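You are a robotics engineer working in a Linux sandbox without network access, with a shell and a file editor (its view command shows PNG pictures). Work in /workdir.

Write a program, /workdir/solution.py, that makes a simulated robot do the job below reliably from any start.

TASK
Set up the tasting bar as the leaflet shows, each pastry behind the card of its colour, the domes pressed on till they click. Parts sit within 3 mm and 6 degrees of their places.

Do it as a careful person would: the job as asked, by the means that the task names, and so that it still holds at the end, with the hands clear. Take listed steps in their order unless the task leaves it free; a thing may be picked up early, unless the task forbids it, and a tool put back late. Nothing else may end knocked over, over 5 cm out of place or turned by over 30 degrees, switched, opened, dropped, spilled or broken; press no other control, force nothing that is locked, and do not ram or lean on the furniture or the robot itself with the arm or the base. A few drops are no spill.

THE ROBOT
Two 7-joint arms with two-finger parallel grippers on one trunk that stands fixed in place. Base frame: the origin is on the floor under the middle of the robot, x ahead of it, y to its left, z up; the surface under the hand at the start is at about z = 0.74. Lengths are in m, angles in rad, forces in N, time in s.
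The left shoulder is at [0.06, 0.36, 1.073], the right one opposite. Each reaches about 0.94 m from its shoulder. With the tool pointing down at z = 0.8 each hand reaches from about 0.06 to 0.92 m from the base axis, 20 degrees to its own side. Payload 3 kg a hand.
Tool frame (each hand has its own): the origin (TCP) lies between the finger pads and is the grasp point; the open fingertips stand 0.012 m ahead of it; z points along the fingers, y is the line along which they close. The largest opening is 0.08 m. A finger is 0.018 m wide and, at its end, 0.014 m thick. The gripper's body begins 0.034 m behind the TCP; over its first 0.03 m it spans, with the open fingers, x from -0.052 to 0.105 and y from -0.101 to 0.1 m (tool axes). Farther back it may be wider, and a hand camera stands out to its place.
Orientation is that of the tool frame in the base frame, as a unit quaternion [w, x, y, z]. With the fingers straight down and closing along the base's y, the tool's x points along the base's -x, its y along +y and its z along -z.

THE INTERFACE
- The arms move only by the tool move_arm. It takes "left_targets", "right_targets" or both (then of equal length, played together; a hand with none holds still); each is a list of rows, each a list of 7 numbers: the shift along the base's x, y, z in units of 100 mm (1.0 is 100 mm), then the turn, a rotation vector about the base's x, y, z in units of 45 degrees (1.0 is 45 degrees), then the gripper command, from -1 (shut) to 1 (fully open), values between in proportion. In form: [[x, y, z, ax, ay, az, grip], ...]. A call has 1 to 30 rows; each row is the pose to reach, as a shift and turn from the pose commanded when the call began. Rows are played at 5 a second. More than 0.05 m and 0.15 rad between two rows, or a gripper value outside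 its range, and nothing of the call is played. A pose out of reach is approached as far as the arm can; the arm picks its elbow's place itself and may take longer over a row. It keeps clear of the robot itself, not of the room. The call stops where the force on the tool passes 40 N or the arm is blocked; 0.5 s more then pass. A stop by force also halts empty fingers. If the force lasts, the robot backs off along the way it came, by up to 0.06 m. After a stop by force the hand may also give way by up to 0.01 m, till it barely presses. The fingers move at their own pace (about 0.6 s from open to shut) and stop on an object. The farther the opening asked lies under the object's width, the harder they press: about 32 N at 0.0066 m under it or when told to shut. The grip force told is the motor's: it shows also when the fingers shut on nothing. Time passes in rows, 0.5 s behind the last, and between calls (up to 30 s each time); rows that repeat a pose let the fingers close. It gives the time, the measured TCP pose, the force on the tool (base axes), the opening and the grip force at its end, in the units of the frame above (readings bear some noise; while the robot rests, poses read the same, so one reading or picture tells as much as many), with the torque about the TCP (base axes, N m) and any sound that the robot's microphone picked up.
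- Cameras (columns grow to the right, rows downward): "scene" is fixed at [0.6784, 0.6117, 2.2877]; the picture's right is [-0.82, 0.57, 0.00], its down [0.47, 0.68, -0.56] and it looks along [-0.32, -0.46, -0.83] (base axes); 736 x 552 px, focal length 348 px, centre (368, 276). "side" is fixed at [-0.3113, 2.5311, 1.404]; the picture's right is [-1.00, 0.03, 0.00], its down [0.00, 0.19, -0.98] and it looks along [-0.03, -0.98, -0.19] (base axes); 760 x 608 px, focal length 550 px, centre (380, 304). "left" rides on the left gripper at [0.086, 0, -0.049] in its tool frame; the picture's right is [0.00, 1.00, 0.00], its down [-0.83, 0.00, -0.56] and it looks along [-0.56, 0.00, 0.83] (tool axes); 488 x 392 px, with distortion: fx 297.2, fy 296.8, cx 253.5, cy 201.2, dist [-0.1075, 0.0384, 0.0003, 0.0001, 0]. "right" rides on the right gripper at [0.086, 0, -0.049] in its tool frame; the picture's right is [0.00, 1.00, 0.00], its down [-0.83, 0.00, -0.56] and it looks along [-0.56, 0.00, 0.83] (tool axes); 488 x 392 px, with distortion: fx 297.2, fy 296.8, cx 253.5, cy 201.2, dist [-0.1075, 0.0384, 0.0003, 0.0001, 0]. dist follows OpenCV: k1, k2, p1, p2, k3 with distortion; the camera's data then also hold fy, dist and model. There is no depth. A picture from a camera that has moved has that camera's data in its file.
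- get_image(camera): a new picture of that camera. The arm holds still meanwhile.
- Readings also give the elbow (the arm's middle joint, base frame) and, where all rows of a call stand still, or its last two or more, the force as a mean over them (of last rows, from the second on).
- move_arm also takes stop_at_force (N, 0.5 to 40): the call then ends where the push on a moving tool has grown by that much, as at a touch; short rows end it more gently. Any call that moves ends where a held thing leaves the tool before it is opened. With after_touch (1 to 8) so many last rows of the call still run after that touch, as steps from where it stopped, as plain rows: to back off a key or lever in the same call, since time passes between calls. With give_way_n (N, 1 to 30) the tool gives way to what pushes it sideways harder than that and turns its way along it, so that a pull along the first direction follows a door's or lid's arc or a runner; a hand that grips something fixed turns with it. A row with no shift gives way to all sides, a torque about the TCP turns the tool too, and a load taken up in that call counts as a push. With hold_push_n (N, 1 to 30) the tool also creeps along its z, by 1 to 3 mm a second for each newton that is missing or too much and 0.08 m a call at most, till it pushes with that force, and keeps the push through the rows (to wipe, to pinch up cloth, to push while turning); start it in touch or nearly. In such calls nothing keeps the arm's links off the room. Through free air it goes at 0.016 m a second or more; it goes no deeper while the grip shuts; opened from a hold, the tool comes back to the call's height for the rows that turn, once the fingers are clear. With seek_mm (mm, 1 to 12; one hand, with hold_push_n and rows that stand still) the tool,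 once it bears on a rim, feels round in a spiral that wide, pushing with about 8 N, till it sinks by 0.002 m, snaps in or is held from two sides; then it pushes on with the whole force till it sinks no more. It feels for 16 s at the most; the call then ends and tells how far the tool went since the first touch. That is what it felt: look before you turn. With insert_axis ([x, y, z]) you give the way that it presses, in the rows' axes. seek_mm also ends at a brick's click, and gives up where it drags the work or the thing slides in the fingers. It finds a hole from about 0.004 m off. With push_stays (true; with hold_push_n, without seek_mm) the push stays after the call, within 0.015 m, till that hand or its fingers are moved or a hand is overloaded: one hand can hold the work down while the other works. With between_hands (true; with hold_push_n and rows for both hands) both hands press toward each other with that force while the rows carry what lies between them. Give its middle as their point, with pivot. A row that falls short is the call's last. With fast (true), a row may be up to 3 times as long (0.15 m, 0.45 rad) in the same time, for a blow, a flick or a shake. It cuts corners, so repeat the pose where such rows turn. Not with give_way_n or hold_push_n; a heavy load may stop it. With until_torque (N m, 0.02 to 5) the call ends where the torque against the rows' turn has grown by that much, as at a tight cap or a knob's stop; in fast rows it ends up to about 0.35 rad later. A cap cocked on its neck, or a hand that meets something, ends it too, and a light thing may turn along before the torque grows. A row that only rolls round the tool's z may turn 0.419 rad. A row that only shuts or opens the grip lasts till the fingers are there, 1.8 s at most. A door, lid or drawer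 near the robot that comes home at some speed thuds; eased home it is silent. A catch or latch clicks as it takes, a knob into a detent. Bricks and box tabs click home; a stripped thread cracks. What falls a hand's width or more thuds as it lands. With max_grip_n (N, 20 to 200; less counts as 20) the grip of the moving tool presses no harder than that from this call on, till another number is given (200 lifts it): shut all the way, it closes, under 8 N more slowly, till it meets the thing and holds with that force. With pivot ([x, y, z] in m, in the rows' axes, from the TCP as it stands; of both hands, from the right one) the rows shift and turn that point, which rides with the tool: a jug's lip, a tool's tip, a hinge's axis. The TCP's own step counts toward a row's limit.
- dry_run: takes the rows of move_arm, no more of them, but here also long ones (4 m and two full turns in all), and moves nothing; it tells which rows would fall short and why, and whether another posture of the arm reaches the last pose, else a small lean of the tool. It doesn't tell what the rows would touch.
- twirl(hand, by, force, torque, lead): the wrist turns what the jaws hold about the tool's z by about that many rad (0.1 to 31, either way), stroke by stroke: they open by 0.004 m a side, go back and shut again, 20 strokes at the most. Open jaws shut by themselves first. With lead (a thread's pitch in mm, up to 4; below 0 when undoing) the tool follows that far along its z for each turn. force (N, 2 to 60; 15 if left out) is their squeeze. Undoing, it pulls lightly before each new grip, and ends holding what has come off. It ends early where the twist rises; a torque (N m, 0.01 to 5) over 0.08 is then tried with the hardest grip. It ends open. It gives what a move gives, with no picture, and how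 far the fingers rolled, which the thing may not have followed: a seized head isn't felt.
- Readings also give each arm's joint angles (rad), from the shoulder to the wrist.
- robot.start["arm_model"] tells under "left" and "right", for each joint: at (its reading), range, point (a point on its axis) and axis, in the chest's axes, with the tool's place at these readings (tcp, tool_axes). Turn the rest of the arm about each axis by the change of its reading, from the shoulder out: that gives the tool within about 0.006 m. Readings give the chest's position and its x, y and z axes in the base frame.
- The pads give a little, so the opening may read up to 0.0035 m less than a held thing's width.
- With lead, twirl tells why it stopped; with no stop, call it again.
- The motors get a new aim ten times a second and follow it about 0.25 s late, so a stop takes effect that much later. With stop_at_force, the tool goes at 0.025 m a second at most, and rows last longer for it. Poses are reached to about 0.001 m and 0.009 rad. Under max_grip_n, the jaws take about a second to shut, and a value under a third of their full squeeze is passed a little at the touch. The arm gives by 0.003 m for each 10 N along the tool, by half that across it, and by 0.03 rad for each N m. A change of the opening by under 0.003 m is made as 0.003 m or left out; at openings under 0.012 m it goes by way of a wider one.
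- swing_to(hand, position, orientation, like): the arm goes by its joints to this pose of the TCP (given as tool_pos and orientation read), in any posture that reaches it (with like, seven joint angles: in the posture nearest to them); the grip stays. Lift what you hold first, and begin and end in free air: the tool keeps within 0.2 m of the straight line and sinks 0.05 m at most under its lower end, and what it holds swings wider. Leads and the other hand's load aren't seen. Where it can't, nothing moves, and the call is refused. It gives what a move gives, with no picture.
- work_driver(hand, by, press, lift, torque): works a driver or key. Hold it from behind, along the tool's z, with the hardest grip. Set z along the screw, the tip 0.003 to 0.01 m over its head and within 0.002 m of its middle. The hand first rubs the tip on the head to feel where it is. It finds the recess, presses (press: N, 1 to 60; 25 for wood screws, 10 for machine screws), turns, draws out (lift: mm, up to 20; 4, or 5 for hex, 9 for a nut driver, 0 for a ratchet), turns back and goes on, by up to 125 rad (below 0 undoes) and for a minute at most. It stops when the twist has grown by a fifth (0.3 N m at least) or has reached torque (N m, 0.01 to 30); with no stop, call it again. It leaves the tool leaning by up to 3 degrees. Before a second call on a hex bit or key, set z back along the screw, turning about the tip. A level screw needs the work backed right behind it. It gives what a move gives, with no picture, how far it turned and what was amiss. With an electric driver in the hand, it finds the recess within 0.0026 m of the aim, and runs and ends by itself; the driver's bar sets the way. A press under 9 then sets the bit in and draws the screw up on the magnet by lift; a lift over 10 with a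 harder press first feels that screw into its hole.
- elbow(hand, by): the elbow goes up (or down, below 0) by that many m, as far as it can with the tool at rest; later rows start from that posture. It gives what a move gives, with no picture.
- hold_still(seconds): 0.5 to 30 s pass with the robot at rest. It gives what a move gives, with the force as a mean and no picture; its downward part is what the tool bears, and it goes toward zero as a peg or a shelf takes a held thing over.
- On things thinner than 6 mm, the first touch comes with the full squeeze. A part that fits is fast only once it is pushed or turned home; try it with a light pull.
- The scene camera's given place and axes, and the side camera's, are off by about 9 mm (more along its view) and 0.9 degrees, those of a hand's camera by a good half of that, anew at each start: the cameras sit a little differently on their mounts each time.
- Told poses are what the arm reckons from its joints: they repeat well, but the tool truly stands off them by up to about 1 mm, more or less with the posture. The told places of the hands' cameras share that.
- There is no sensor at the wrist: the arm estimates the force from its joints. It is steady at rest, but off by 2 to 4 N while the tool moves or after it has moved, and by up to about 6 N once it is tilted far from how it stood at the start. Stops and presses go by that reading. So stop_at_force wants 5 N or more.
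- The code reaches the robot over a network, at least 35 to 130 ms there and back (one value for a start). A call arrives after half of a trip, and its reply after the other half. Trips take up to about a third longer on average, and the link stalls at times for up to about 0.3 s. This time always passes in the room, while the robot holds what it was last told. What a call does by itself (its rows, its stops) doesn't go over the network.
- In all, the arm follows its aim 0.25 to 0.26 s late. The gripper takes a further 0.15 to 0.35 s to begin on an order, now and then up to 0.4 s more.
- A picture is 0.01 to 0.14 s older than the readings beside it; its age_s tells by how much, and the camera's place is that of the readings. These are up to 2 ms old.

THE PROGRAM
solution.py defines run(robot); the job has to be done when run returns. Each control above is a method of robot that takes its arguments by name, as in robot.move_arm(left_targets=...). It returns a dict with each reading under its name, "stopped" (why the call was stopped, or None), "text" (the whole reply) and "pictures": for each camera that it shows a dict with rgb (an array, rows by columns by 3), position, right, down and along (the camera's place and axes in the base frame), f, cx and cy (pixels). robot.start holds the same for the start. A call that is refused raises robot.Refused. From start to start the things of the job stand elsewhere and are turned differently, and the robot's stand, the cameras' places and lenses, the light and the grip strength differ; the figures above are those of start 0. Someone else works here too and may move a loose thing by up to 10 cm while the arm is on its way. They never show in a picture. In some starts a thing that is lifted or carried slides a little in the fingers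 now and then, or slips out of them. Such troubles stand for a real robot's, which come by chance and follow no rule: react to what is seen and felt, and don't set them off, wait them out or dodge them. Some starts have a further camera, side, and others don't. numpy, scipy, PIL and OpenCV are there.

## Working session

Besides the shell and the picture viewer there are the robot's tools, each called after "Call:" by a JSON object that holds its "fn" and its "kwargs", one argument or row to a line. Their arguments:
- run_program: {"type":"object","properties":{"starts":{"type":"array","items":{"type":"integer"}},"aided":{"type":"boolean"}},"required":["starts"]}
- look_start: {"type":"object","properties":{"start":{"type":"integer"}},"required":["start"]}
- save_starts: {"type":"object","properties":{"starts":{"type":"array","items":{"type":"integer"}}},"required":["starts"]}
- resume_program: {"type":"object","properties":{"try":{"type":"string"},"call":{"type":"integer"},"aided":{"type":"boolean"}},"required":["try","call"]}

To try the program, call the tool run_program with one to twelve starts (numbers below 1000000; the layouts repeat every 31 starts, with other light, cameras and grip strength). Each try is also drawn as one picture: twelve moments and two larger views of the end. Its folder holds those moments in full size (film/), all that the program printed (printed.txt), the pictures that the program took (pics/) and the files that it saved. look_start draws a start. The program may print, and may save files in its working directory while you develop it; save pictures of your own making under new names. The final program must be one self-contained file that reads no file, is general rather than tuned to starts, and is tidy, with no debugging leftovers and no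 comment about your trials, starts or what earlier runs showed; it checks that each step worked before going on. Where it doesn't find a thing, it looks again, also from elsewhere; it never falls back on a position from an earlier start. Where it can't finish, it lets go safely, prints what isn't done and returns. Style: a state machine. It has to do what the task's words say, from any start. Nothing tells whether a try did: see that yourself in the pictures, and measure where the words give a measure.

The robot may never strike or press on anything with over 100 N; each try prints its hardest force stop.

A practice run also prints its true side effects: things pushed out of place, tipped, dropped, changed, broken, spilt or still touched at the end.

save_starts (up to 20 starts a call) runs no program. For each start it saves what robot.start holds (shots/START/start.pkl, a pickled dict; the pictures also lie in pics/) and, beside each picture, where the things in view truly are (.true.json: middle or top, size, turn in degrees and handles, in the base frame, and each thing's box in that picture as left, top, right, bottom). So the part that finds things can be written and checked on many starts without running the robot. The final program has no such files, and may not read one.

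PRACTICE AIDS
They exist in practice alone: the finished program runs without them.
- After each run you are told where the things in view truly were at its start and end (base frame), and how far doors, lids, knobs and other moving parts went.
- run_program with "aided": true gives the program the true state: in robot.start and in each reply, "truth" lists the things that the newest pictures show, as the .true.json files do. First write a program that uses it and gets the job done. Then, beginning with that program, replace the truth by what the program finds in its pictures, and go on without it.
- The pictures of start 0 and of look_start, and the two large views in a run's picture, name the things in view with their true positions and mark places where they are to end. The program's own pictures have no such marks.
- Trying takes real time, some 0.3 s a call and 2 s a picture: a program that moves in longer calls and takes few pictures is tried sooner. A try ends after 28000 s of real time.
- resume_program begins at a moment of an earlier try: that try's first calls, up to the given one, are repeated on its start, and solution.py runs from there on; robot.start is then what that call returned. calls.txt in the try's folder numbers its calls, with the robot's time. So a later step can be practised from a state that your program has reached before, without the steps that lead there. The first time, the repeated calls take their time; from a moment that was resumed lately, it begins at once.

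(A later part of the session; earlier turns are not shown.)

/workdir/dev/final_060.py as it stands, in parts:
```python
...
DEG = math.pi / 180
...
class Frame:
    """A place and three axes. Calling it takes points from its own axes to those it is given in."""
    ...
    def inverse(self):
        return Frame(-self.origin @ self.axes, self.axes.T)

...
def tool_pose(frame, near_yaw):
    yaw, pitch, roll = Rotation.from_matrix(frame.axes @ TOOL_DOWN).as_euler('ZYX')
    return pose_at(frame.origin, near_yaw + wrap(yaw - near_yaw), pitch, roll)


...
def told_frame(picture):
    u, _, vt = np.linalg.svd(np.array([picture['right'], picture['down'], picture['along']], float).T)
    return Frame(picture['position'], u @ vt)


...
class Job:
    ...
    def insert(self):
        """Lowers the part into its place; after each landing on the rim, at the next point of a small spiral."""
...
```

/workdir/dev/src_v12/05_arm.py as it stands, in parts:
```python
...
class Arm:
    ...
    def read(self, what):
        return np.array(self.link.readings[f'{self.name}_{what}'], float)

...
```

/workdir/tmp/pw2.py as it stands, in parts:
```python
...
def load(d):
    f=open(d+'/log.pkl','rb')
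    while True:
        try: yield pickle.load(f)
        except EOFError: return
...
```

View /workdir/tmp/a.png

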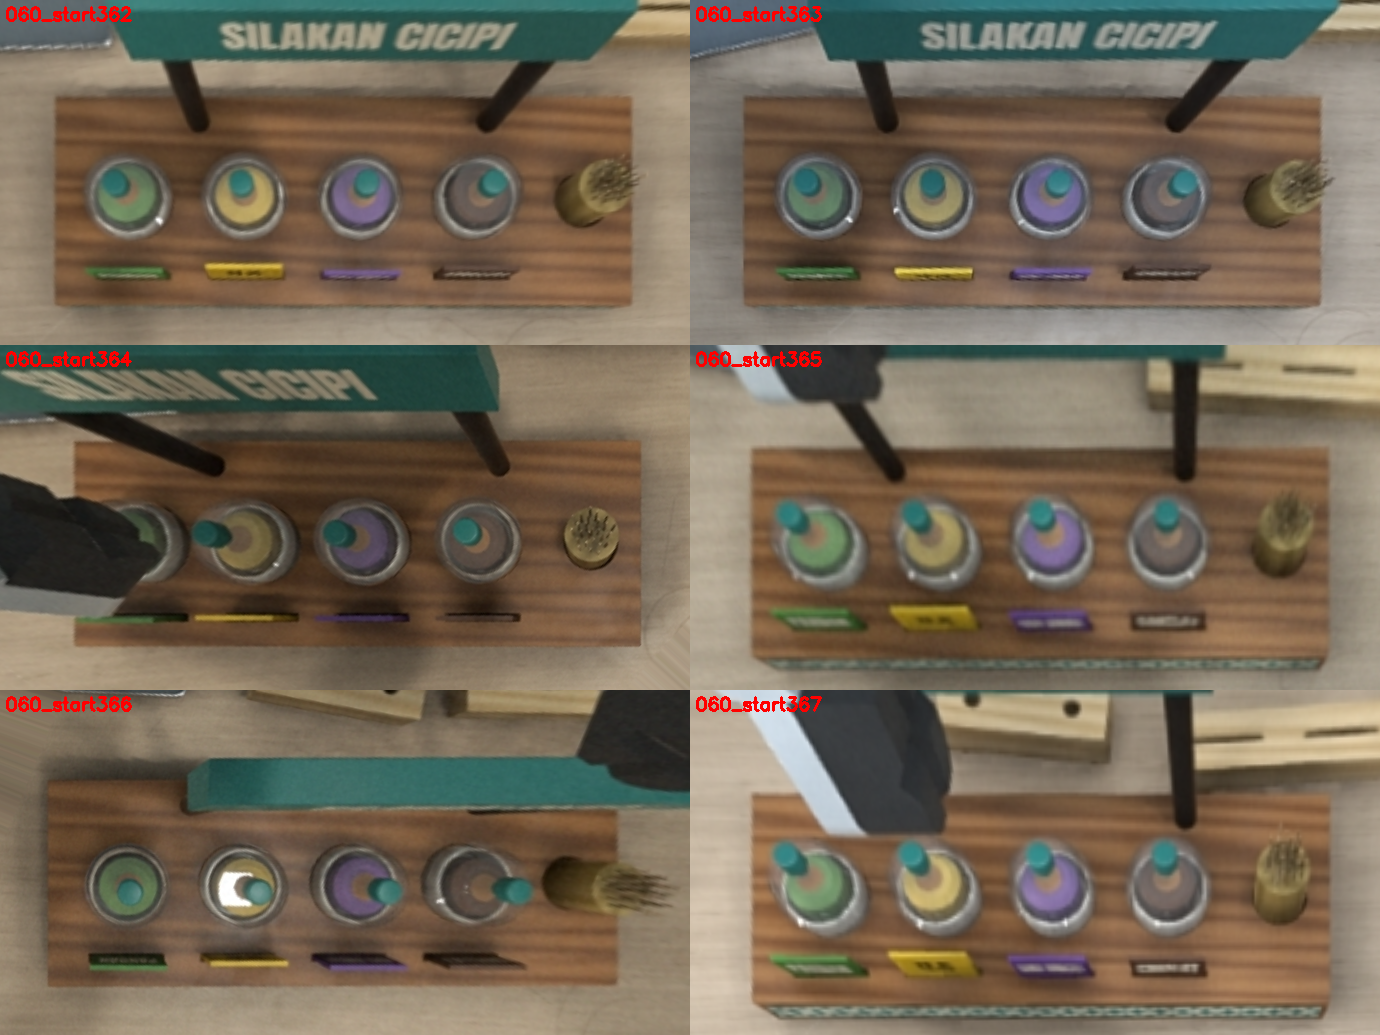

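```bash
cd /workdir; cat > tmp/seq.py <<'EOF'
import sys,glob,os,json,cv2,numpy as np
sys.path.insert(0,'/workdir/dev')
src=open('/workdir/dev/final_060.py').read(); exec(src)
SEAT=Frame((0.086,0,-0.049),np.array([[0,1,0],[-0.829,0,-0.559],[-0.559,0,0.829]]).T)
run,a,b=sys.argv[1],int(sys.argv[2]),int(sys.argv[3])
T={int(l.split()[0]):l.split()[1] for l in open(f'/workdir/runs/{run}/calls.txt') if l[0].isdigit()}
for f in sorted(glob.glob(f'/workdir/runs/{run}/pix/*.png')):
    n=int(os.path.basename(f).split('_')[0])
    if a<=n<=b and n:
        d=json.load(open(f[:-4]+'.json')); t=told_frame(d)@SEAT.inverse(); p=tool_pose(t,0)
        print(os.path.basename(f)[:-4],T.get(n),p[:3].round(4),(p[3:]/DEG).round())
EOF
python3 tmp/seq.py 060_start363 130 400; grep -rn "broken" --include=*.txt runs | head; sed -n '/^class Pastry/,/^class Dome/p' dev/src/25_looks.py; sed -n 80,170p dev/src/05_arm.py
```

```text
132_left 201.1 [ 0.689  -0.1191  0.8464] [-11. -10.  -0.]
135_left 205.9 [ 0.6888 -0.1201  0.8064] [-11. -10.   0.]
143_left 218.3 [ 0.6898 -0.1189  0.8472] [-11. -10.   0.]
147_left 224.5 [0.7441 0.3466 0.826 ] [-50. -20.  -0.]
151_left 229.0 [0.7442 0.3465 0.7657] [-50. -20.   0.]
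155_left 235.1 [0.7438 0.3481 0.7966] [-50. -20.  -0.]
159_left 238.4 [ 0.6888 -0.1981  0.8481] [-51. -20.   0.]
162_left 242.1 [ 0.6887 -0.1979  0.8078] [-51. -20.  -0.]
169_left 251.2 [ 0.6889 -0.1988  0.8489] [-51. -20.   0.]
173_left 258.2 [0.8338 0.184  0.8293] [-50. -11.  -0.]
176_left 261.3 [0.8341 0.1832 0.7731] [-50. -10.   0.]
182_left 269.0 [0.834  0.1829 0.7992] [-50. -10.  -0.]
185_left 272.8 [ 0.6916 -0.0426  0.8595] [-51. -10.  -0.]
188_left 277.9 [ 0.6916 -0.0422  0.8211] [-51. -10.  -0.]
194_left 285.2 [ 0.6911 -0.0421  0.8597] [-51. -10.  -0.]
198_left 290.6 [0.8464 0.1256 0.83  ] [-50. -20.  -0.]
202_left 296.8 [0.846  0.1244 0.7738] [-50. -20.  -0.]
207_left 305.4 [0.846  0.1259 0.8009] [-50. -20.   0.]
210_left 306.8 [ 0.6886 -0.199   0.8582] [-50. -20.   0.]
214_left 313.0 [ 0.6889 -0.1991  0.8196] [-50. -20.   0.]
219_left 315.9 [ 0.6892 -0.1982  0.8593] [-50. -20.   0.]
223_left 323.7 [0.8573 0.0666 0.8307] [-30. -20.  -0.]
227_left 327.0 [0.8572 0.0665 0.7732] [-30. -20.   0.]
232_left 334.1 [0.8577 0.0666 0.8006] [-30. -21.  -0.]
240_left 341.8 [0.4202 0.4809 1.1198] [ 0. 15. -0.]
243_left 344.4 [0.6806 0.4212 1.12  ] [0. 5. 0.]
246_left 349.0 [0.6601 0.0709 1.1203] [10.  4. -0.]
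249_left 352.5 [0.4509 0.0818 1.1207] [-0. 15. -0.]
252_left 379.3 [0.6312 0.0783 1.0301] [-110.   10.    0.]
257_left 391.3 [5.9950e-01 7.0000e-04 1.0008e+00] [45. 10. -0.]
267_right 405.9 [ 0.4194 -0.479   1.1208] [ 0. 15.  0.]
270_right 408.9 [ 0.6785 -0.4185  1.1204] [-0.  5. -0.]
274_right 414.1 [ 0.6597 -0.0684  1.1213] [-10.   5.  -0.]
277_right 419.5 [ 0.4494 -0.0792  1.1205] [ 0. 15.  0.]
280_right 421.6 [ 0.6299 -0.0814  1.0299] [110.  10.  -0.]
284_right 428.7 [6.0050e-01 1.0000e-03 1.0006e+00] [-44.  10.   0.]
293_left 438.0 [0.8549 0.0645 0.8302] [150.  28.   0.]
297_left 443.6 [0.8546 0.0645 0.7739] [150.  28.   0.]
302_left 449.4 [0.8533 0.064  0.7991] [150.  28.  -0.]
305_left 458.8 [0.6911 0.0349 0.859 ] [-160.   28.    0.]
308_left 465.1 [0.6913 0.0338 0.8198] [-161.   28.   -0.]
313_left 470.8 [0.6903 0.0342 0.8587] [-161.   28.   -0.]
318_left 477.7 [0.868  0.0071 0.83  ] [150.  42.   0.]
321_left 481.6 [0.8662 0.0061 0.7738] [150.  42.  -0.]
326_left 487.6 [0.8658 0.007  0.7997] [150.  42.  -0.]
329_left 491.2 [ 0.6882 -0.1221  0.8598] [-161.   42.    0.]
332_left 494.8 [ 0.6895 -0.1212  0.8213] [-161.   42.    0.]
338_left 500.8 [ 0.6883 -0.1218  0.8591] [-160.   42.    0.]
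346_right 511.7 [ 0.5252 -0.4898  0.8422] [ 0. -0.  0.]
350_right 515.6 [ 0.5257 -0.4899  0.7811] [-0. -0. -0.]
354_right 523.7 [ 0.5257 -0.489   0.8117] [ 0. -0. -0.]
357_right 527.4 [ 0.6868 -0.1973  0.8802] [-1. -0.  0.]
360_right 531.0 [ 0.6873 -0.1973  0.8369] [-1. -0.  0.]
372_right 545.4 [ 0.6881 -0.1978  0.8184] [-1. -1.  0.]
377_right 552.1 [ 0.687  -0.1975  0.8784] [-1. -0.  0.]
381_right 557.7 [ 0.6834 -0.5341  0.8418] [20. -0. -0.]
384_right 561.2 [ 0.6841 -0.5343  0.7817] [20. -0. -0.]
388_right 567.8 [ 0.6838 -0.5349  0.8115] [20. -0.  0.]
391_right 571.9 [ 0.6873 -0.1196  0.8798] [19. -0. -0.]
395_right 576.9 [ 0.6884 -0.1197  0.8368] [19. -0. -0.]
class Pastry(Part):
    name, radius, height, stands_at, seated_at, sunk = 'pastry', 0.0195, 0.0244, 0.004, 0.0275, 0.0145
    drop, play, grip_force, is_soft = 0.0055, 0.003, 20.0, True
    rests = [Rest(UPRIGHT, [Grip(0.056, 0.0366, 0.011), Grip(0.046, 0.0366, 0.011, cost=1.0)]),
             Rest(TOP_AHEAD, lying_grips(0.0366, 0.004, (0.008, 0.0))
                  + [Grip(0.052, 0.0366, 0.011 + 0.0025 * k, yaw, 0.0, 4.0 * k, [0]) for k in range(3) for yaw in (0.0, math.pi)]),
             Rest(UPSIDE_DOWN, [Grip(0.054, 0.0366, 0.003)])]
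    marks = [Mark(is_glaze, revolved([(0.005, height)], 8), UP)]
    CENTRING = Rest(UPRIGHT, [Grip(0.052, 0.0382, 0.0165)])     # over the rim of its cup
    BODY = revolved([(0.0165, 0), (0.0191, 0.0042), (0.0191, 0.0202), (0.0143, 0.0244)])

    def patches(self):
        dough = FLAVOUR_TESTS[self.flavour]
        return [Patch(is_glaze, 0.024, (0, 0), 0.008, 0.008),
                Patch(lambda view: dough(view) | is_glaze(view), 0.022, (0, 0), 0.019, 0.008),
                Patch(lambda view: ~dough(view), 0.024, (0, 0), 0.009, 0.008)]

    def has_colour(self, view):
        dough = FLAVOUR_TESTS[self.flavour](view)
        return dough | is_glaze(view) & (cv2.blur(1.0 * dough, (35, 35)) > 0.3)

    def outline(self, eye, stretch=(1.0, 1.0, 1.0)):
        dough = tint_colour(PASTRY_TINTS[self.flavour])
        glaze = edge_ring((0, 0, self.height), 0.009, 50, unit(dough - tint_colour(GLAZE_TINT)))
        glaze[:, :3] *= stretch
        body = silhouette(self.BODY * stretch, eye, 50, unit(dough.mean() - dough))
        return np.vstack([glaze, body]) if unit(eye - self.height * UP)[2] > 0.2 else body

    def held_outline(self, eye):
        return self.outline(eye, (1.0, 0.94, 1.03))


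class Dome(Part):

    def rows(self, shifts, turns, openings=None):
        openings = np.full(len(shifts), self.asked_opening) if openings is None else np.array(openings)
        grips = np.clip(2 * openings / FULL_OPENING - 1, -1, 1)
        return {f'{self.name}_targets': np.c_[shifts * 10, turns / (45 * DEG), grips].tolist()}

    def rows_to(self, poses):
        tool = self.tool
        turns = Rotation.from_matrix(tool_axes(poses) @ tool.axes.T).as_rotvec()
        past_half_turn = np.abs(turns[:, 2] - (poses[:, 3] - self.pose[3])) > math.pi
        turns[past_half_turn] -= 2 * math.pi * unit(turns[past_half_turn])
        return self.rows(poses[:, :3] - tool.origin, turns)

    def play(self, poses, **options):
        """Plays these poses, one a row. Returns whether the arm got through them all."""
        calls = max(len(poses) / MOST_ROWS, np.ptp(np.array(poses)[:, 3]) / (130 * DEG))
        for part in np.array_split(np.array(poses), math.ceil(calls)):
            reply = self.link.call('move_arm', **self.rows_to(part), **options)
            self.yaw = min(part[:, 3], key=lambda yaw: abs(wrap(yaw - self.pose[3])))
            if reply['stopped'] or 'out of reach' in reply['text']:
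                return False
        return True

    def move(self, *waypoints, speed=0.18, **options):
        """Goes through the waypoints in straight lines and comes to rest. Returns whether it got there."""
        poses = spaced([self.pose, *waypoints], speed / ROWS_A_SECOND, 0.125)
        return self.play(poses + [poses[-1]], **options)

    def rise(self, by, speed=0.1):
        return self.move(raised(self.pose, by), speed=speed)

    def lower(self, goal, force, step=0.004):
        """Goes down to the goal until it is there or touches something; returns the height left.

        The force is estimated and may jump in free air, so a touch counts when it repeats at the same height.
        """
        last_stop = math.inf
        while True:
            height = self.pose[2] - goal[2]
            heights = np.linspace(height, 0, max(1, math.ceil(height / step)) + 1)[1:]
            arrived = self.play([raised(goal, z) for z in heights], stop_at_force=force)
            height = self.pose[2] - goal[2]
            if arrived or height < 0.0012 or height > last_stop - 0.001 or self.is_shut:
                return height
            last_stop, goal = height, raised(self.pose, -height)

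    def nudge(self, shift, **options):
        """Shifts the commanded pose, also while the tool presses on something."""
        shifts = np.outer([0.5, 1, 1], shift)
        return self.link.call('move_arm', **self.rows(shifts, 0 * shifts), **options)

    def set_opening(self, opening, **options):
        self.asked_opening = opening
        self.nudge(np.zeros(3), **options)

    def cradle(self, openings, sink):
        """Takes the fingers through these openings, one a row, while the tool sinks a little."""
        shifts = np.outer(np.minimum(np.arange(1, len(openings) + 1) / 2, 1), -sink * UP)
        self.asked_opening = openings[-1]
        self.link.call('move_arm', **self.rows(shifts, 0 * shifts, openings))

    def can_follow(self, waypoints):
        """Asks the robot whether the arm can go through these waypoints from where it is."""
        poses = [a + (b - a) * t for a, b in itertools.pairwise([self.pose, *waypoints])
                 for t in np.linspace(0, 1, math.ceil(abs(b[3] - a[3]) / (45 * DEG) + 1e-9) + 1)[1:]]
        try:
            return 'fall short' not in self.link.call('dry_run', **self.rows_to(np.array(poses)))['text']
        except self.link.robot.Refused:
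            return False

    def look(self):
        picture = self.link.call('get_image', camera=self.name)['pictures'][self.name]
        self.camera = self.camera or Camera(picture, self.tool)
        return View(picture, self.camera, self.opening)


def spaced(waypoints, shift_step, turn_step):
    """Poses along the waypoints, at most one step apart, with a soft start and stop on each leg."""
    poses = []
    for a, b in itertools.pairwise(waypoints):
        steps = max(np.linalg.norm(b[:3] - a[:3]) / shift_step, np.linalg.norm(b[3:] - a[3:]) / turn_step)
        weights = np.ones(1) if steps < 0.5 else np.r_[0.5, np.ones(math.ceil(steps - 1 + 1e-9)), 0.5]
        if steps > 0.01 or not poses:
            poses += [a + (b - a) * t for t in np.cumsum(weights) / weights.sum()]
    return poses
```

```bash
cd /workdir; python3 - <<'EOF'
import cv2,glob,numpy as np
ns=[198,202,207,210,214,219,176,182,227,232,302,326]
T=[]
for n in ns:
    t=cv2.imread(glob.glob(f'runs/060_start363/pix/{n:03d}_*.png')[0])[130:392,100:400]; t=cv2.resize(t,None,fx=1.25,fy=1.25); cv2.putText(t,str(n),(5,20),0,.6,(0,0,255),2); T.append(t)
cv2.imwrite('tmp/a.png',np.vstack([np.hstack(T[i:i+4]) for i in range(0,12,4)]))
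EOF
sed -n 196,222p runs/060_start363/calls.txt | tr '\n' ';'; echo; sed -n 247,266p runs/060_start363/calls.txt | tr '\n' ';'
```

```text
196 289.5 s move_arm;197 289.6 s get_image;198 290.6 s move_arm;199 292.4 s move_arm;200 294.4 s move_arm;201 296.7 s move_arm;202 296.8 s get_image;203 298.6 s move_arm;204 298.7 s dry_run;205 303.7 s move_arm;206 305.3 s move_arm;207 305.4 s dry_run;208 306.6 s move_arm;209 306.7 s get_image;210 306.8 s dry_run;211 309.6 s move_arm;212 309.7 s get_image;213 309.8 s dry_run;214 313.0 s move_arm;215 313.1 s get_image;216 313.2 s dry_run;217 315.6 s move_arm;218 315.7 s get_image;219 315.9 s dry_run;220 320.2 s move_arm;221 320.4 s get_image;222 320.5 s dry_run;
247 349.1 s get_image;248 349.3 s dry_run;249 352.5 s move_arm;250 355.5 s move_arm;251 355.6 s get_image;252 379.3 s dry_run;253 383.5 s move_arm;254 384.8 s swing_to;255 387.2 s move_arm;256 387.3 s dry_run;257 391.3 s move_arm;258 395.1 s move_arm;259 395.2 s get_image;260 396.3 s move_arm;261 399.5 s move_arm;262 399.6 s get_image;263 400.6 s move_arm;264 402.6 s move_arm;265 404.0 s move_arm;266 405.9 s move_arm;
```

View /workdir/tmp/a.png

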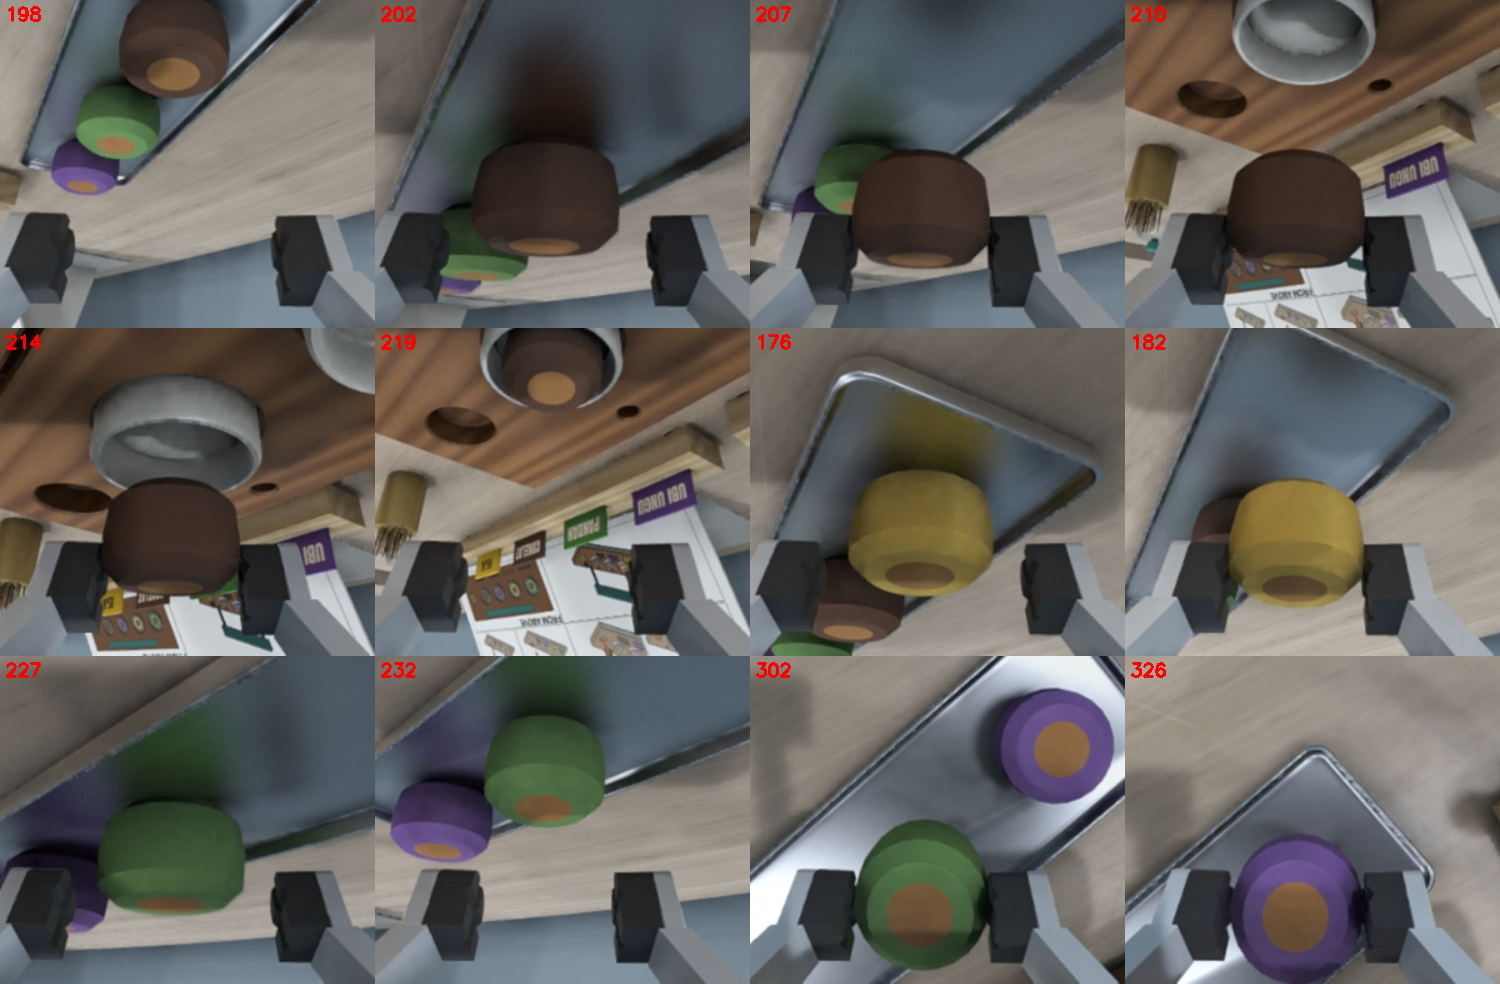

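```bash
cd /workdir; python3 - <<'EOF'
import glob,os
run='060_start363'
L=[l.split() for l in open(f'runs/{run}/calls.txt') if l[0].isdigit()]
g=[(int(l[0]),l[1]) for l in L if l[3]=='get_image']
ns=sorted(int(os.path.basename(f).split('_')[0]) for f in glob.glob(f'runs/{run}/pix/*.png') if not os.path.basename(f).startswith('000'))
print(len(g),len(ns)); print([(n,c) for n,c in zip(ns,g) if 170<n<480])
EOF
cat > solution.py <<'EOF'
def run(robot):
    s=robot.start
    print({k:s.get(k) for k in ('t','left_tool_pos','left_ft_force','left_grip_width','left_grasp_force','right_tool_pos','right_ft_force','stopped','heard')})
    r=robot.hold_still(seconds=0.5)
    print({k:r.get(k) for k in ('left_grip_width','left_grasp_force','heard')})
EOF
sed -n 150,192p runs/060_start363/calls.txt | tr '\n' ';'
```

```text
169 169
[(173, (148, '224.6')), (176, (151, '229.0')), (182, (156, '235.2')), (185, (159, '238.4')), (188, (162, '242.1')), (194, (167, '249.1')), (198, (171, '253.9')), (202, (174, '258.3')), (207, (179, '265.1')), (210, (182, '269.0')), (214, (185, '272.8')), (219, (190, '279.8')), (223, (194, '285.2')), (227, (197, '289.6')), (232, (202, '296.8')), (240, (209, '306.7')), (243, (212, '309.7')), (246, (215, '313.1')), (249, (218, '315.7')), (252, (221, '320.4')), (257, (225, '326.8')), (267, (235, '335.5')), (270, (238, '338.5')), (274, (241, '341.9')), (277, (244, '344.5')), (280, (247, '349.1')), (284, (251, '355.6')), (293, (259, '395.2')), (297, (262, '399.6')), (302, (267, '405.9')), (305, (270, '408.9')), (308, (273, '412.7')), (313, (278, '419.6')), (318, (282, '424.5')), (321, (285, '428.8')), (326, (290, '435.0')), (329, (293, '438.0')), (332, (296, '441.9')), (338, (301, '449.0')), (346, (309, '465.1')), (350, (312, '469.7')), (354, (316, '474.2')), (357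, (319, '477.8')), (360, (322, '481.7')), (372, (333, '494.9')), (377, (338, '500.8')), (381, (342, '506.1')), (384, (345, '510.7')), (388, (349, '515.2')), (391, (352, '519.6')), (395, (355, '523.8')), (408, (368, '539.5')), (413, (373, '545.4')), (418, (377, '552.1')), (421, (380, '556.6')), (425, (384, '561.2')), (428, (387, '566.6')), (431, (390, '570.7')), (436, (395, '576.9')), (442, (400, '582.8')), (446, (404, '588.5')), (449, (407, '593.0')), (453, (411, '597.6')), (456, (414, '603.0')), (459, (417, '607.0')), (474, (431, '624.1')), (479, (436, '630.0'))]
150 228.9 s move_arm;151 229.0 s get_image;152 230.1 s move_arm;153 231.9 s move_arm;154 233.3 s move_arm;155 235.1 s move_arm;156 235.2 s get_image;157 235.5 s dry_run;158 238.3 s move_arm;159 238.4 s get_image;160 239.6 s move_arm;161 242.0 s move_arm;162 242.1 s get_image;163 243.6 s move_arm;164 245.6 s move_arm;165 247.2 s move_arm;166 249.0 s move_arm;167 249.1 s get_image;168 251.1 s move_arm;169 251.2 s dry_run;170 253.8 s move_arm;171 253.9 s get_image;172 255.0 s move_arm;173 258.2 s move_arm;174 258.3 s get_image;175 259.3 s move_arm;176 261.3 s move_arm;177 263.2 s move_arm;178 265.0 s move_arm;179 265.1 s get_image;180 265.5 s dry_run;181 268.9 s move_arm;182 269.0 s get_image;183 270.2 s move_arm;184 272.7 s move_arm;185 272.8 s get_image;186 274.1 s move_arm;187 276.1 s move_arm;188 277.9 s move_arm;189 279.7 s move_arm;190 279.8 s get_image;191 281.9 s move_arm;192 282.0 s dry_run;
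```

Call:
{"fn": "resume_program", "kwargs": {
  "try": "060_start363",
  "call": 179
}}

```text
start 363: the program ran to its end; ended at 266 s after 1 calls; force stops 0; side effects: taste bakpia4 broken; taste bakpia4 is still touched; picture: runs/061_start363/film.png
truly, at the start (base frame, m): tasting board middle [0.689, -0.109, 0.755], turned -91.0 degrees; sample cup middle [0.691, 0.169, 0.75], turned 146.0 degrees; green bakpia pastry middle [0.856, 0.066, 0.756], turned 101.0 degrees; green flavour card middle [0.83, -0.34, 0.768], turned -90.0 degrees; sample cup middle [0.743, 0.347, 0.75], turned 61.0 degrees; yellow bakpia pastry middle [0.832, 0.184, 0.756], turned 101.0 degrees; yellow flavour card middle [0.83, -0.5, 0.768], turned -90.0 degrees; sample cup middle [0.493, -0.027, 0.75], turned -147.0 degrees; purple bakpia pastry middle [0.868, 0.007, 0.756], turned 101.0 degrees; purple flavour card middle [0.83, -0.26, 0.768], turned -90.0 degrees; sample cup middle [0.504, 0.104, 0.75], turned -119.0 degrees; brown bakpia pastry middle [0.844, 0.125, 0.756], turned 101.0 degrees; brown flavour card middle [0.83, -0.42, 0.768], turned -90.0 degrees; sign rod middle [0.833, -0.098, 0.813], turned 89.0 degrees; sign rod middle [0.831, -0.168, 0.813], turned 89.0 degrees; tasting sign middle [0.454, -0.165, 0.762], turned 22.0 degrees
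truly, at the end (base frame, m): tasting board middle [0.689, -0.109, 0.755], turned -91.0 degrees; sample cup middle [0.69, -0.12, 0.772], turned 140.0 degrees; green bakpia pastry middle [0.856, 0.066, 0.756], turned 101.0 degrees; green flavour card middle [0.83, -0.34, 0.768], turned -90.0 degrees; sample cup middle [0.688, -0.199, 0.772], turned 60.0 degrees; yellow bakpia pastry middle [0.691, -0.042, 0.779], turned 101.0 degrees; yellow flavour card middle [0.83, -0.5, 0.768], turned -90.0 degrees; sample cup middle [0.69, -0.042, 0.772], turned -149.0 degrees; purple bakpia pastry middle [0.868, 0.007, 0.756], turned 101.0 degrees; purple flavour card middle [0.83, -0.26, 0.768], turned -90.0 degrees; sample cup middle [0.692, 0.036, 0.772], turned -121.0 degrees; brown bakpia pastry middle [0.845, 0.125, 0.786], turned 101.0 degrees; brown flavour card middle [0.83, -0.42, 0.768], turned -90.0 degrees; sign rod middle [0.833, -0.098, 0.813], turned 89.0 degrees; sign rod middle [0.831, -0.168, 0.813], turned 89.0 degrees; tasting sign middle [0.454, -0.165, 0.762], turned 22.0 degrees
{'t': 265.1, 'left_tool_pos': [0.8445, 0.1254, 0.8004], 'left_ft_force': [-0.7, 0.9, -1.2], 'left_grip_width': 0.0365, 'left_grasp_force': 0.1, 'right_tool_pos': [0.4204, -0.48, 1.12], 'right_ft_force': [-0.5, 1.4, -0.5], 'stopped': None, 'heard': None}
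{'left_grip_width': 0.0365, 'left_grasp_force': 0.2, 'heard': None}
```

Call:
{"fn": "resume_program", "kwargs": {
  "try": "060_start363",
  "call": 176
}}

```text
start 363: the program ran to its end; ended at 262 s after 1 calls; force stops 0; side effects: none; picture: runs/062_start363/film.png
truly, at the start (base frame, m): tasting board middle [0.689, -0.109, 0.755], turned -91.0 degrees; sample cup middle [0.691, 0.169, 0.75], turned 146.0 degrees; green bakpia pastry middle [0.856, 0.066, 0.756], turned 101.0 degrees; green flavour card middle [0.83, -0.34, 0.768], turned -90.0 degrees; sample cup middle [0.743, 0.347, 0.75], turned 61.0 degrees; yellow bakpia pastry middle [0.832, 0.184, 0.756], turned 101.0 degrees; yellow flavour card middle [0.83, -0.5, 0.768], turned -90.0 degrees; sample cup middle [0.493, -0.027, 0.75], turned -147.0 degrees; purple bakpia pastry middle [0.868, 0.007, 0.756], turned 101.0 degrees; purple flavour card middle [0.83, -0.26, 0.768], turned -90.0 degrees; sample cup middle [0.504, 0.104, 0.75], turned -119.0 degrees; brown bakpia pastry middle [0.844, 0.125, 0.756], turned 101.0 degrees; brown flavour card middle [0.83, -0.42, 0.768], turned -90.0 degrees; sign rod middle [0.833, -0.098, 0.813], turned 89.0 degrees; sign rod middle [0.831, -0.168, 0.813], turned 89.0 degrees; tasting sign middle [0.454, -0.165, 0.762], turned 22.0 degrees
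truly, at the end (base frame, m): tasting board middle [0.689, -0.109, 0.755], turned -91.0 degrees; sample cup middle [0.69, -0.12, 0.772], turned 140.0 degrees; green bakpia pastry middle [0.856, 0.066, 0.756], turned 101.0 degrees; green flavour card middle [0.83, -0.34, 0.768], turned -90.0 degrees; sample cup middle [0.688, -0.199, 0.772], turned 60.0 degrees; yellow bakpia pastry middle [0.691, -0.042, 0.779], turned 101.0 degrees; yellow flavour card middle [0.83, -0.5, 0.768], turned -90.0 degrees; sample cup middle [0.69, -0.042, 0.772], turned -149.0 degrees; purple bakpia pastry middle [0.868, 0.007, 0.756], turned 101.0 degrees; purple flavour card middle [0.83, -0.26, 0.768], turned -90.0 degrees; sample cup middle [0.692, 0.036, 0.772], turned -121.0 degrees; brown bakpia pastry middle [0.844, 0.125, 0.756], turned 101.0 degrees; brown flavour card middle [0.83, -0.42, 0.768], turned -90.0 degrees; sign rod middle [0.833, -0.098, 0.813], turned 89.0 degrees; sign rod middle [0.831, -0.168, 0.813], turned 89.0 degrees; tasting sign middle [0.454, -0.165, 0.762], turned 22.0 degrees
{'t': 261.3, 'left_tool_pos': [0.8439, 0.1243, 0.7746], 'left_ft_force': [0.7, 0.5, -0.5], 'left_grip_width': 0.041, 'left_grasp_force': 0.1, 'right_tool_pos': [0.4201, -0.4802, 1.1201], 'right_ft_force': [-0.6, 1.5, -0.6], 'stopped': None, 'heard': None}
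{'left_grip_width': 0.041, 'left_grasp_force': 0.1, 'heard': None}
```

Call:
{"fn": "resume_program", "kwargs": {
  "try": "060_start363",
  "call": 177
}}

```text
start 363: the program ran to its end; ended at 264 s after 1 calls; force stops 0; side effects: taste bakpia4 broken; taste bakpia4 is still touched; picture: runs/063_start363/film.png
truly, at the start (base frame, m): tasting board middle [0.689, -0.109, 0.755], turned -91.0 degrees; sample cup middle [0.691, 0.169, 0.75], turned 146.0 degrees; green bakpia pastry middle [0.856, 0.066, 0.756], turned 101.0 degrees; green flavour card middle [0.83, -0.34, 0.768], turned -90.0 degrees; sample cup middle [0.743, 0.347, 0.75], turned 61.0 degrees; yellow bakpia pastry middle [0.832, 0.184, 0.756], turned 101.0 degrees; yellow flavour card middle [0.83, -0.5, 0.768], turned -90.0 degrees; sample cup middle [0.493, -0.027, 0.75], turned -147.0 degrees; purple bakpia pastry middle [0.868, 0.007, 0.756], turned 101.0 degrees; purple flavour card middle [0.83, -0.26, 0.768], turned -90.0 degrees; sample cup middle [0.504, 0.104, 0.75], turned -119.0 degrees; brown bakpia pastry middle [0.844, 0.125, 0.756], turned 101.0 degrees; brown flavour card middle [0.83, -0.42, 0.768], turned -90.0 degrees; sign rod middle [0.833, -0.098, 0.813], turned 89.0 degrees; sign rod middle [0.831, -0.168, 0.813], turned 89.0 degrees; tasting sign middle [0.454, -0.165, 0.762], turned 22.0 degrees
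truly, at the end (base frame, m): tasting board middle [0.689, -0.109, 0.755], turned -91.0 degrees; sample cup middle [0.69, -0.12, 0.772], turned 140.0 degrees; green bakpia pastry middle [0.856, 0.066, 0.756], turned 101.0 degrees; green flavour card middle [0.83, -0.34, 0.768], turned -90.0 degrees; sample cup middle [0.688, -0.199, 0.772], turned 60.0 degrees; yellow bakpia pastry middle [0.691, -0.042, 0.779], turned 101.0 degrees; yellow flavour card middle [0.83, -0.5, 0.768], turned -90.0 degrees; sample cup middle [0.69, -0.042, 0.772], turned -149.0 degrees; purple bakpia pastry middle [0.868, 0.007, 0.756], turned 101.0 degrees; purple flavour card middle [0.83, -0.26, 0.768], turned -90.0 degrees; sample cup middle [0.692, 0.036, 0.772], turned -121.0 degrees; brown bakpia pastry middle [0.845, 0.125, 0.756], turned 101.0 degrees; brown flavour card middle [0.83, -0.42, 0.768], turned -90.0 degrees; sign rod middle [0.833, -0.098, 0.813], turned 89.0 degrees; sign rod middle [0.831, -0.168, 0.813], turned 89.0 degrees; tasting sign middle [0.454, -0.165, 0.762], turned 22.0 degrees
{'t': 263.2, 'left_tool_pos': [0.8444, 0.1247, 0.7701], 'left_ft_force': [0.7, 1.1, -1.9], 'left_grip_width': 0.0365, 'left_grasp_force': 0.1, 'right_tool_pos': [0.4201, -0.4801, 1.1201], 'right_ft_force': [-0.7, 1.6, -0.6], 'stopped': None, 'heard': None}
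{'left_grip_width': 0.0365, 'left_grasp_force': 0.2, 'heard': None}
```

```bash
cd /workdir; cp dev/final_060.py solution.py; for v in dev/src_old dev/src_v2 dev/src_v3 dev/src_v4 dev/src_v5 dev/src_v6 dev/src_v7 dev/src_v8 dev/src_v9 dev/src_v10; do echo "== $v $(stat -c %y $v | cut -c1-16)"; grep -hn "cradle\|0\.036[0-9]\|0\.035[0-9]" $v/*.py | cut -c1-200; done; ls -la dev/*.py | awk '{print $6,$7,$8,$9}' | tr '\n' ';'; ls *.md notes* 2>/dev/null; ls runs | cut -c1-3 | uniq -c | tr '\n' ';'
```

```text
== dev/src_old 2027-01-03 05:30
99:    KNOB = revolved([(0.008, 0.028), (0.008, 0.0365), (0.0065, 0.038)])
== dev/src_v2 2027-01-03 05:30
111:    def cradle(self, openings, sink):
114:    width, grip_force, is_soft = 0.0365, 20.0, True
127:            arm.cradle([snug - 0.0013] * 2 + [snug] * 2, SOFT_SINK)
== dev/src_v3 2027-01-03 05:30
130:    def cradle(self, openings, sink):
116:    width, grip_force, is_soft = 0.0365, 20.0, True
133:            arm.cradle([snug - 0.0013] * 2 + [snug] * 2, SOFT_SINK)
== dev/src_v4 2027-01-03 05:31
130:    def cradle(self, openings, sink):
150:    rests = [Rest(UPRIGHT, [Grip(0.056, 0.0365, 0.011), Grip(0.046, 0.0365, 0.011, cost=1.0)])]
155:            arm.cradle([snug - 0.0013] * 2 + [snug] * 2, SOFT_SINK)
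== dev/src_v5 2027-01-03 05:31
130:    def cradle(self, openings, sink):
206:    rests = [Rest(UPRIGHT, [Grip(0.056, 0.0365, 0.011), Grip(0.046, 0.0365, 0.011, cost=1.0)]),
207:             Rest(TOP_AHEAD, lying_grips(0.0365, 0.004, (0.008, 0.0))),
208:             Rest(UPSIDE_DOWN, [Grip(0.054, 0.0365, 0.003)])]
157:            arm.cradle([snug - 0.0013] * 2 + [snug] * 2, SOFT_SINK)
== dev/src_v6 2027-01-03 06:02
134:    def cradle(self, openings, sink):
206:    rests = [Rest(UPRIGHT, [Grip(0.056, 0.0365, 0.011), Grip(0.046, 0.0365, 0.011, cost=1.0)]),
207:             Rest(TOP_AHEAD, lying_grips(0.0365, 0.004, (0.008, 0.0))),
208:             Rest(UPSIDE_DOWN, [Grip(0.054, 0.0365, 0.003)])]
156:            arm.cradle([self.grip.width - 0.0013] * 2 + [self.grip.width] * 2, SOFT_SINK)
== dev/src_v7 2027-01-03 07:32
134:    def cradle(self, openings, sink):
209:    rests = [Rest(UPRIGHT, [Grip(0.056, 0.0366, 0.011), Grip(0.046, 0.0366, 0.011, cost=1.0)]),
210:             Rest(TOP_AHEAD, lying_grips(0.0366, 0.004, (0.008, 0.0))
211:                  + [Grip(0.052, 0.0366, 0.011 + 0.0025 * k, yaw, 0.0, 4.0 * k, [0]) for k in range(3) for yaw in (0.0, math.pi)]),
212:             Rest(UPSIDE_DOWN, [Grip(0.054, 0.0366, 0.003)])]
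156:            arm.cradle([self.grip.width - 0.0009] * 2 + [self.grip.width] * 2, SOFT_SINK)
== dev/src_v8 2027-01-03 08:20
134:    def cradle(self, openings, sink):
209:    rests = [Rest(UPRIGHT, [Grip(0.056, 0.0366, 0.011), Grip(0.046, 0.0366, 0.011, cost=1.0)]),
210:             Rest(TOP_AHEAD, lying_grips(0.0366, 0.004, (0.008, 0.0))
211:                  + [Grip(0.052, 0.0366, 0.011 + 0.0025 * k, yaw, 0.0, 4.0 * k, [0]) for k in range(3) for yaw in (0.0, math.pi)]),
212:             Rest(UPSIDE_DOWN, [Grip(0.054, 0.0366, 0.003)])]
156:            arm.cradle([self.grip.width - 0.0009] * 2 + [self.grip.width] * 2, SOFT_SINK)
== dev/src_v9 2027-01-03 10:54
134:    def cradle(self, openings, sink):
209:    rests = [Rest(UPRIGHT, [Grip(0.056, 0.0366, 0.011), Grip(0.046, 0.0366, 0.011, cost=1.0)]),
210:             Rest(TOP_AHEAD, lying_grips(0.0366, 0.004, (0.008, 0.0))
211:                  + [Grip(0.052, 0.0366, 0.011 + 0.0025 * k, yaw, 0.0, 4.0 * k, [0]) for k in range(3) for yaw in (0.0, math.pi)]),
212:             Rest(UPSIDE_DOWN, [Grip(0.054, 0.0366, 0.003)])]
156:            arm.cradle([self.grip.width - 0.0009] * 2 + [self.grip.width] * 2, SOFT_SINK)
== dev/src_v10 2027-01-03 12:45
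134:    def cradle(self, openings, sink):
211:    rests = [Rest(UPRIGHT, [Grip(0.056, 0.0366, 0.011), Grip(0.046, 0.0366, 0.011, cost=1.0)]),
212:             Rest(TOP_AHEAD, lying_grips(0.0366, 0.004, (0.008, 0.0))
213:                  + [Grip(0.052, 0.0366, 0.011 + 0.0025 * k, yaw, 0.0, 4.0 * k, [0]) for k in range(3) for yaw in (0.0, math.pi)]),
214:             Rest(UPSIDE_DOWN, [Grip(0.054, 0.0366, 0.003)])]
157:            arm.cradle([self.grip.width - 0.0009] * 2 + [self.grip.width] * 2, SOFT_SINK)
Jan 2 00:40 dev/ba.py;Jan 2 00:36 dev/base.py;Jan 3 03:45 dev/bias.py;Jan 3 03:49 dev/domes.py;Jan 2 21:21 dev/drops.py;Jan 2 06:30 dev/dry.py;Jan 2 16:48 dev/ev.py;Jan 2 03:12 dev/exp_a.py;Jan 2 03:20 dev/exp_b.py;Jan 2 03:30 dev/exp_c.py;Jan 2 01:44 dev/exp_common.py;Jan 2 03:40 dev/exp_d.py;Jan 2 21:03 dev/exp_drop.py;Jan 2 04:25 dev/exp_e.py;Jan 3 07:07 dev/exp_f.py;Jan 2 21:48 dev/exp_inject.py;Jan 2 00:47 dev/exp_survey.py;Jan 3 10:48 dev/final_052.py;Jan 3 20:00 dev/final_057.py;Jan 3 21:22 dev/final_060.py;Jan 2 00:45 dev/geo.py;Jan 2 16:48 dev/held.py;Jan 2 05:51 dev/joints.py;Jan 3 06:33 dev/logger.py;Jan 3 20:53 dev/nolog.py;Jan 2 02:46 dev/none.py;Jan 3 03:54 dev/odd.py;Jan 2 06:35 dev/past.py;Jan 2 03:09 dev/pic.py;Jan 2 06:36 dev/press.py;Jan 2 05:50 dev/reach.py;Jan 3 08:49 dev/replay.py;Jan 3 05:35 dev/runs.py;Jan 3 11:01 dev/rv.py;Jan 2 00:40 dev/sheet.py;Jan 2 03:08 dev/show.py;Jan 2 06:42 dev/slid.py;Jan 2 05:55 dev/slides.py;Jan 3 01:28 dev/slips.py;Jan 3 07:31 dev/smoke.py;Jan 2 02:21 dev/t_cal.py;Jan 2 22:52 dev/t_card.py;Jan 3 11:48 dev/t_case.py;Jan 3 03:51 dev/t_dome.py;Jan 2 21:37 dev/t_fallen.py;Jan 2 02:24 dev/t_find.py;Jan 2 22:15 dev/t_first.py;Jan 2 07:07 dev/t_held.py;Jan 3 21:01 dev/t_lean.py;Jan 3 00:18 dev/t_lying.py;Jan 2 22:53 dev/t_miss.py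;Jan 2 00:52 dev/t_pad.py;Jan 2 16:26 dev/t_plan.py;Jan 3 08:09 dev/t_refind.py;Jan 2 02:22 dev/t_shape.py;Jan 3 11:15 dev/t_sign.py;NOTES.md
      1 003;      1 004;      1 005;      2 006;     12 007;      1 008;      1 009;      1 010;      1 011;      1 012;      1 013;      3 014;      4 015;      4 016;      3 017;      4 018;      4 019;      3 020;      3 021;      3 022;      8 023;      1 024;      6 025;      4 026;      4 027;      2 028;      2 029;      2 030;      3 031;      6 032;      6 033;      4 034;      4 035;      1 036;      1 037;      1 038;      1 039;      1 040;      1 041;      6 042;      1 043;      3 044;      3 045;      1 046;      1 047;      6 048;     12 049;      1 050;      6 051;      4 052;      1 053;     12 054;      4 055;     10 056;     12 057;     12 058;      1 059;     12 060;      1 061;      1 062;      1 063;
```

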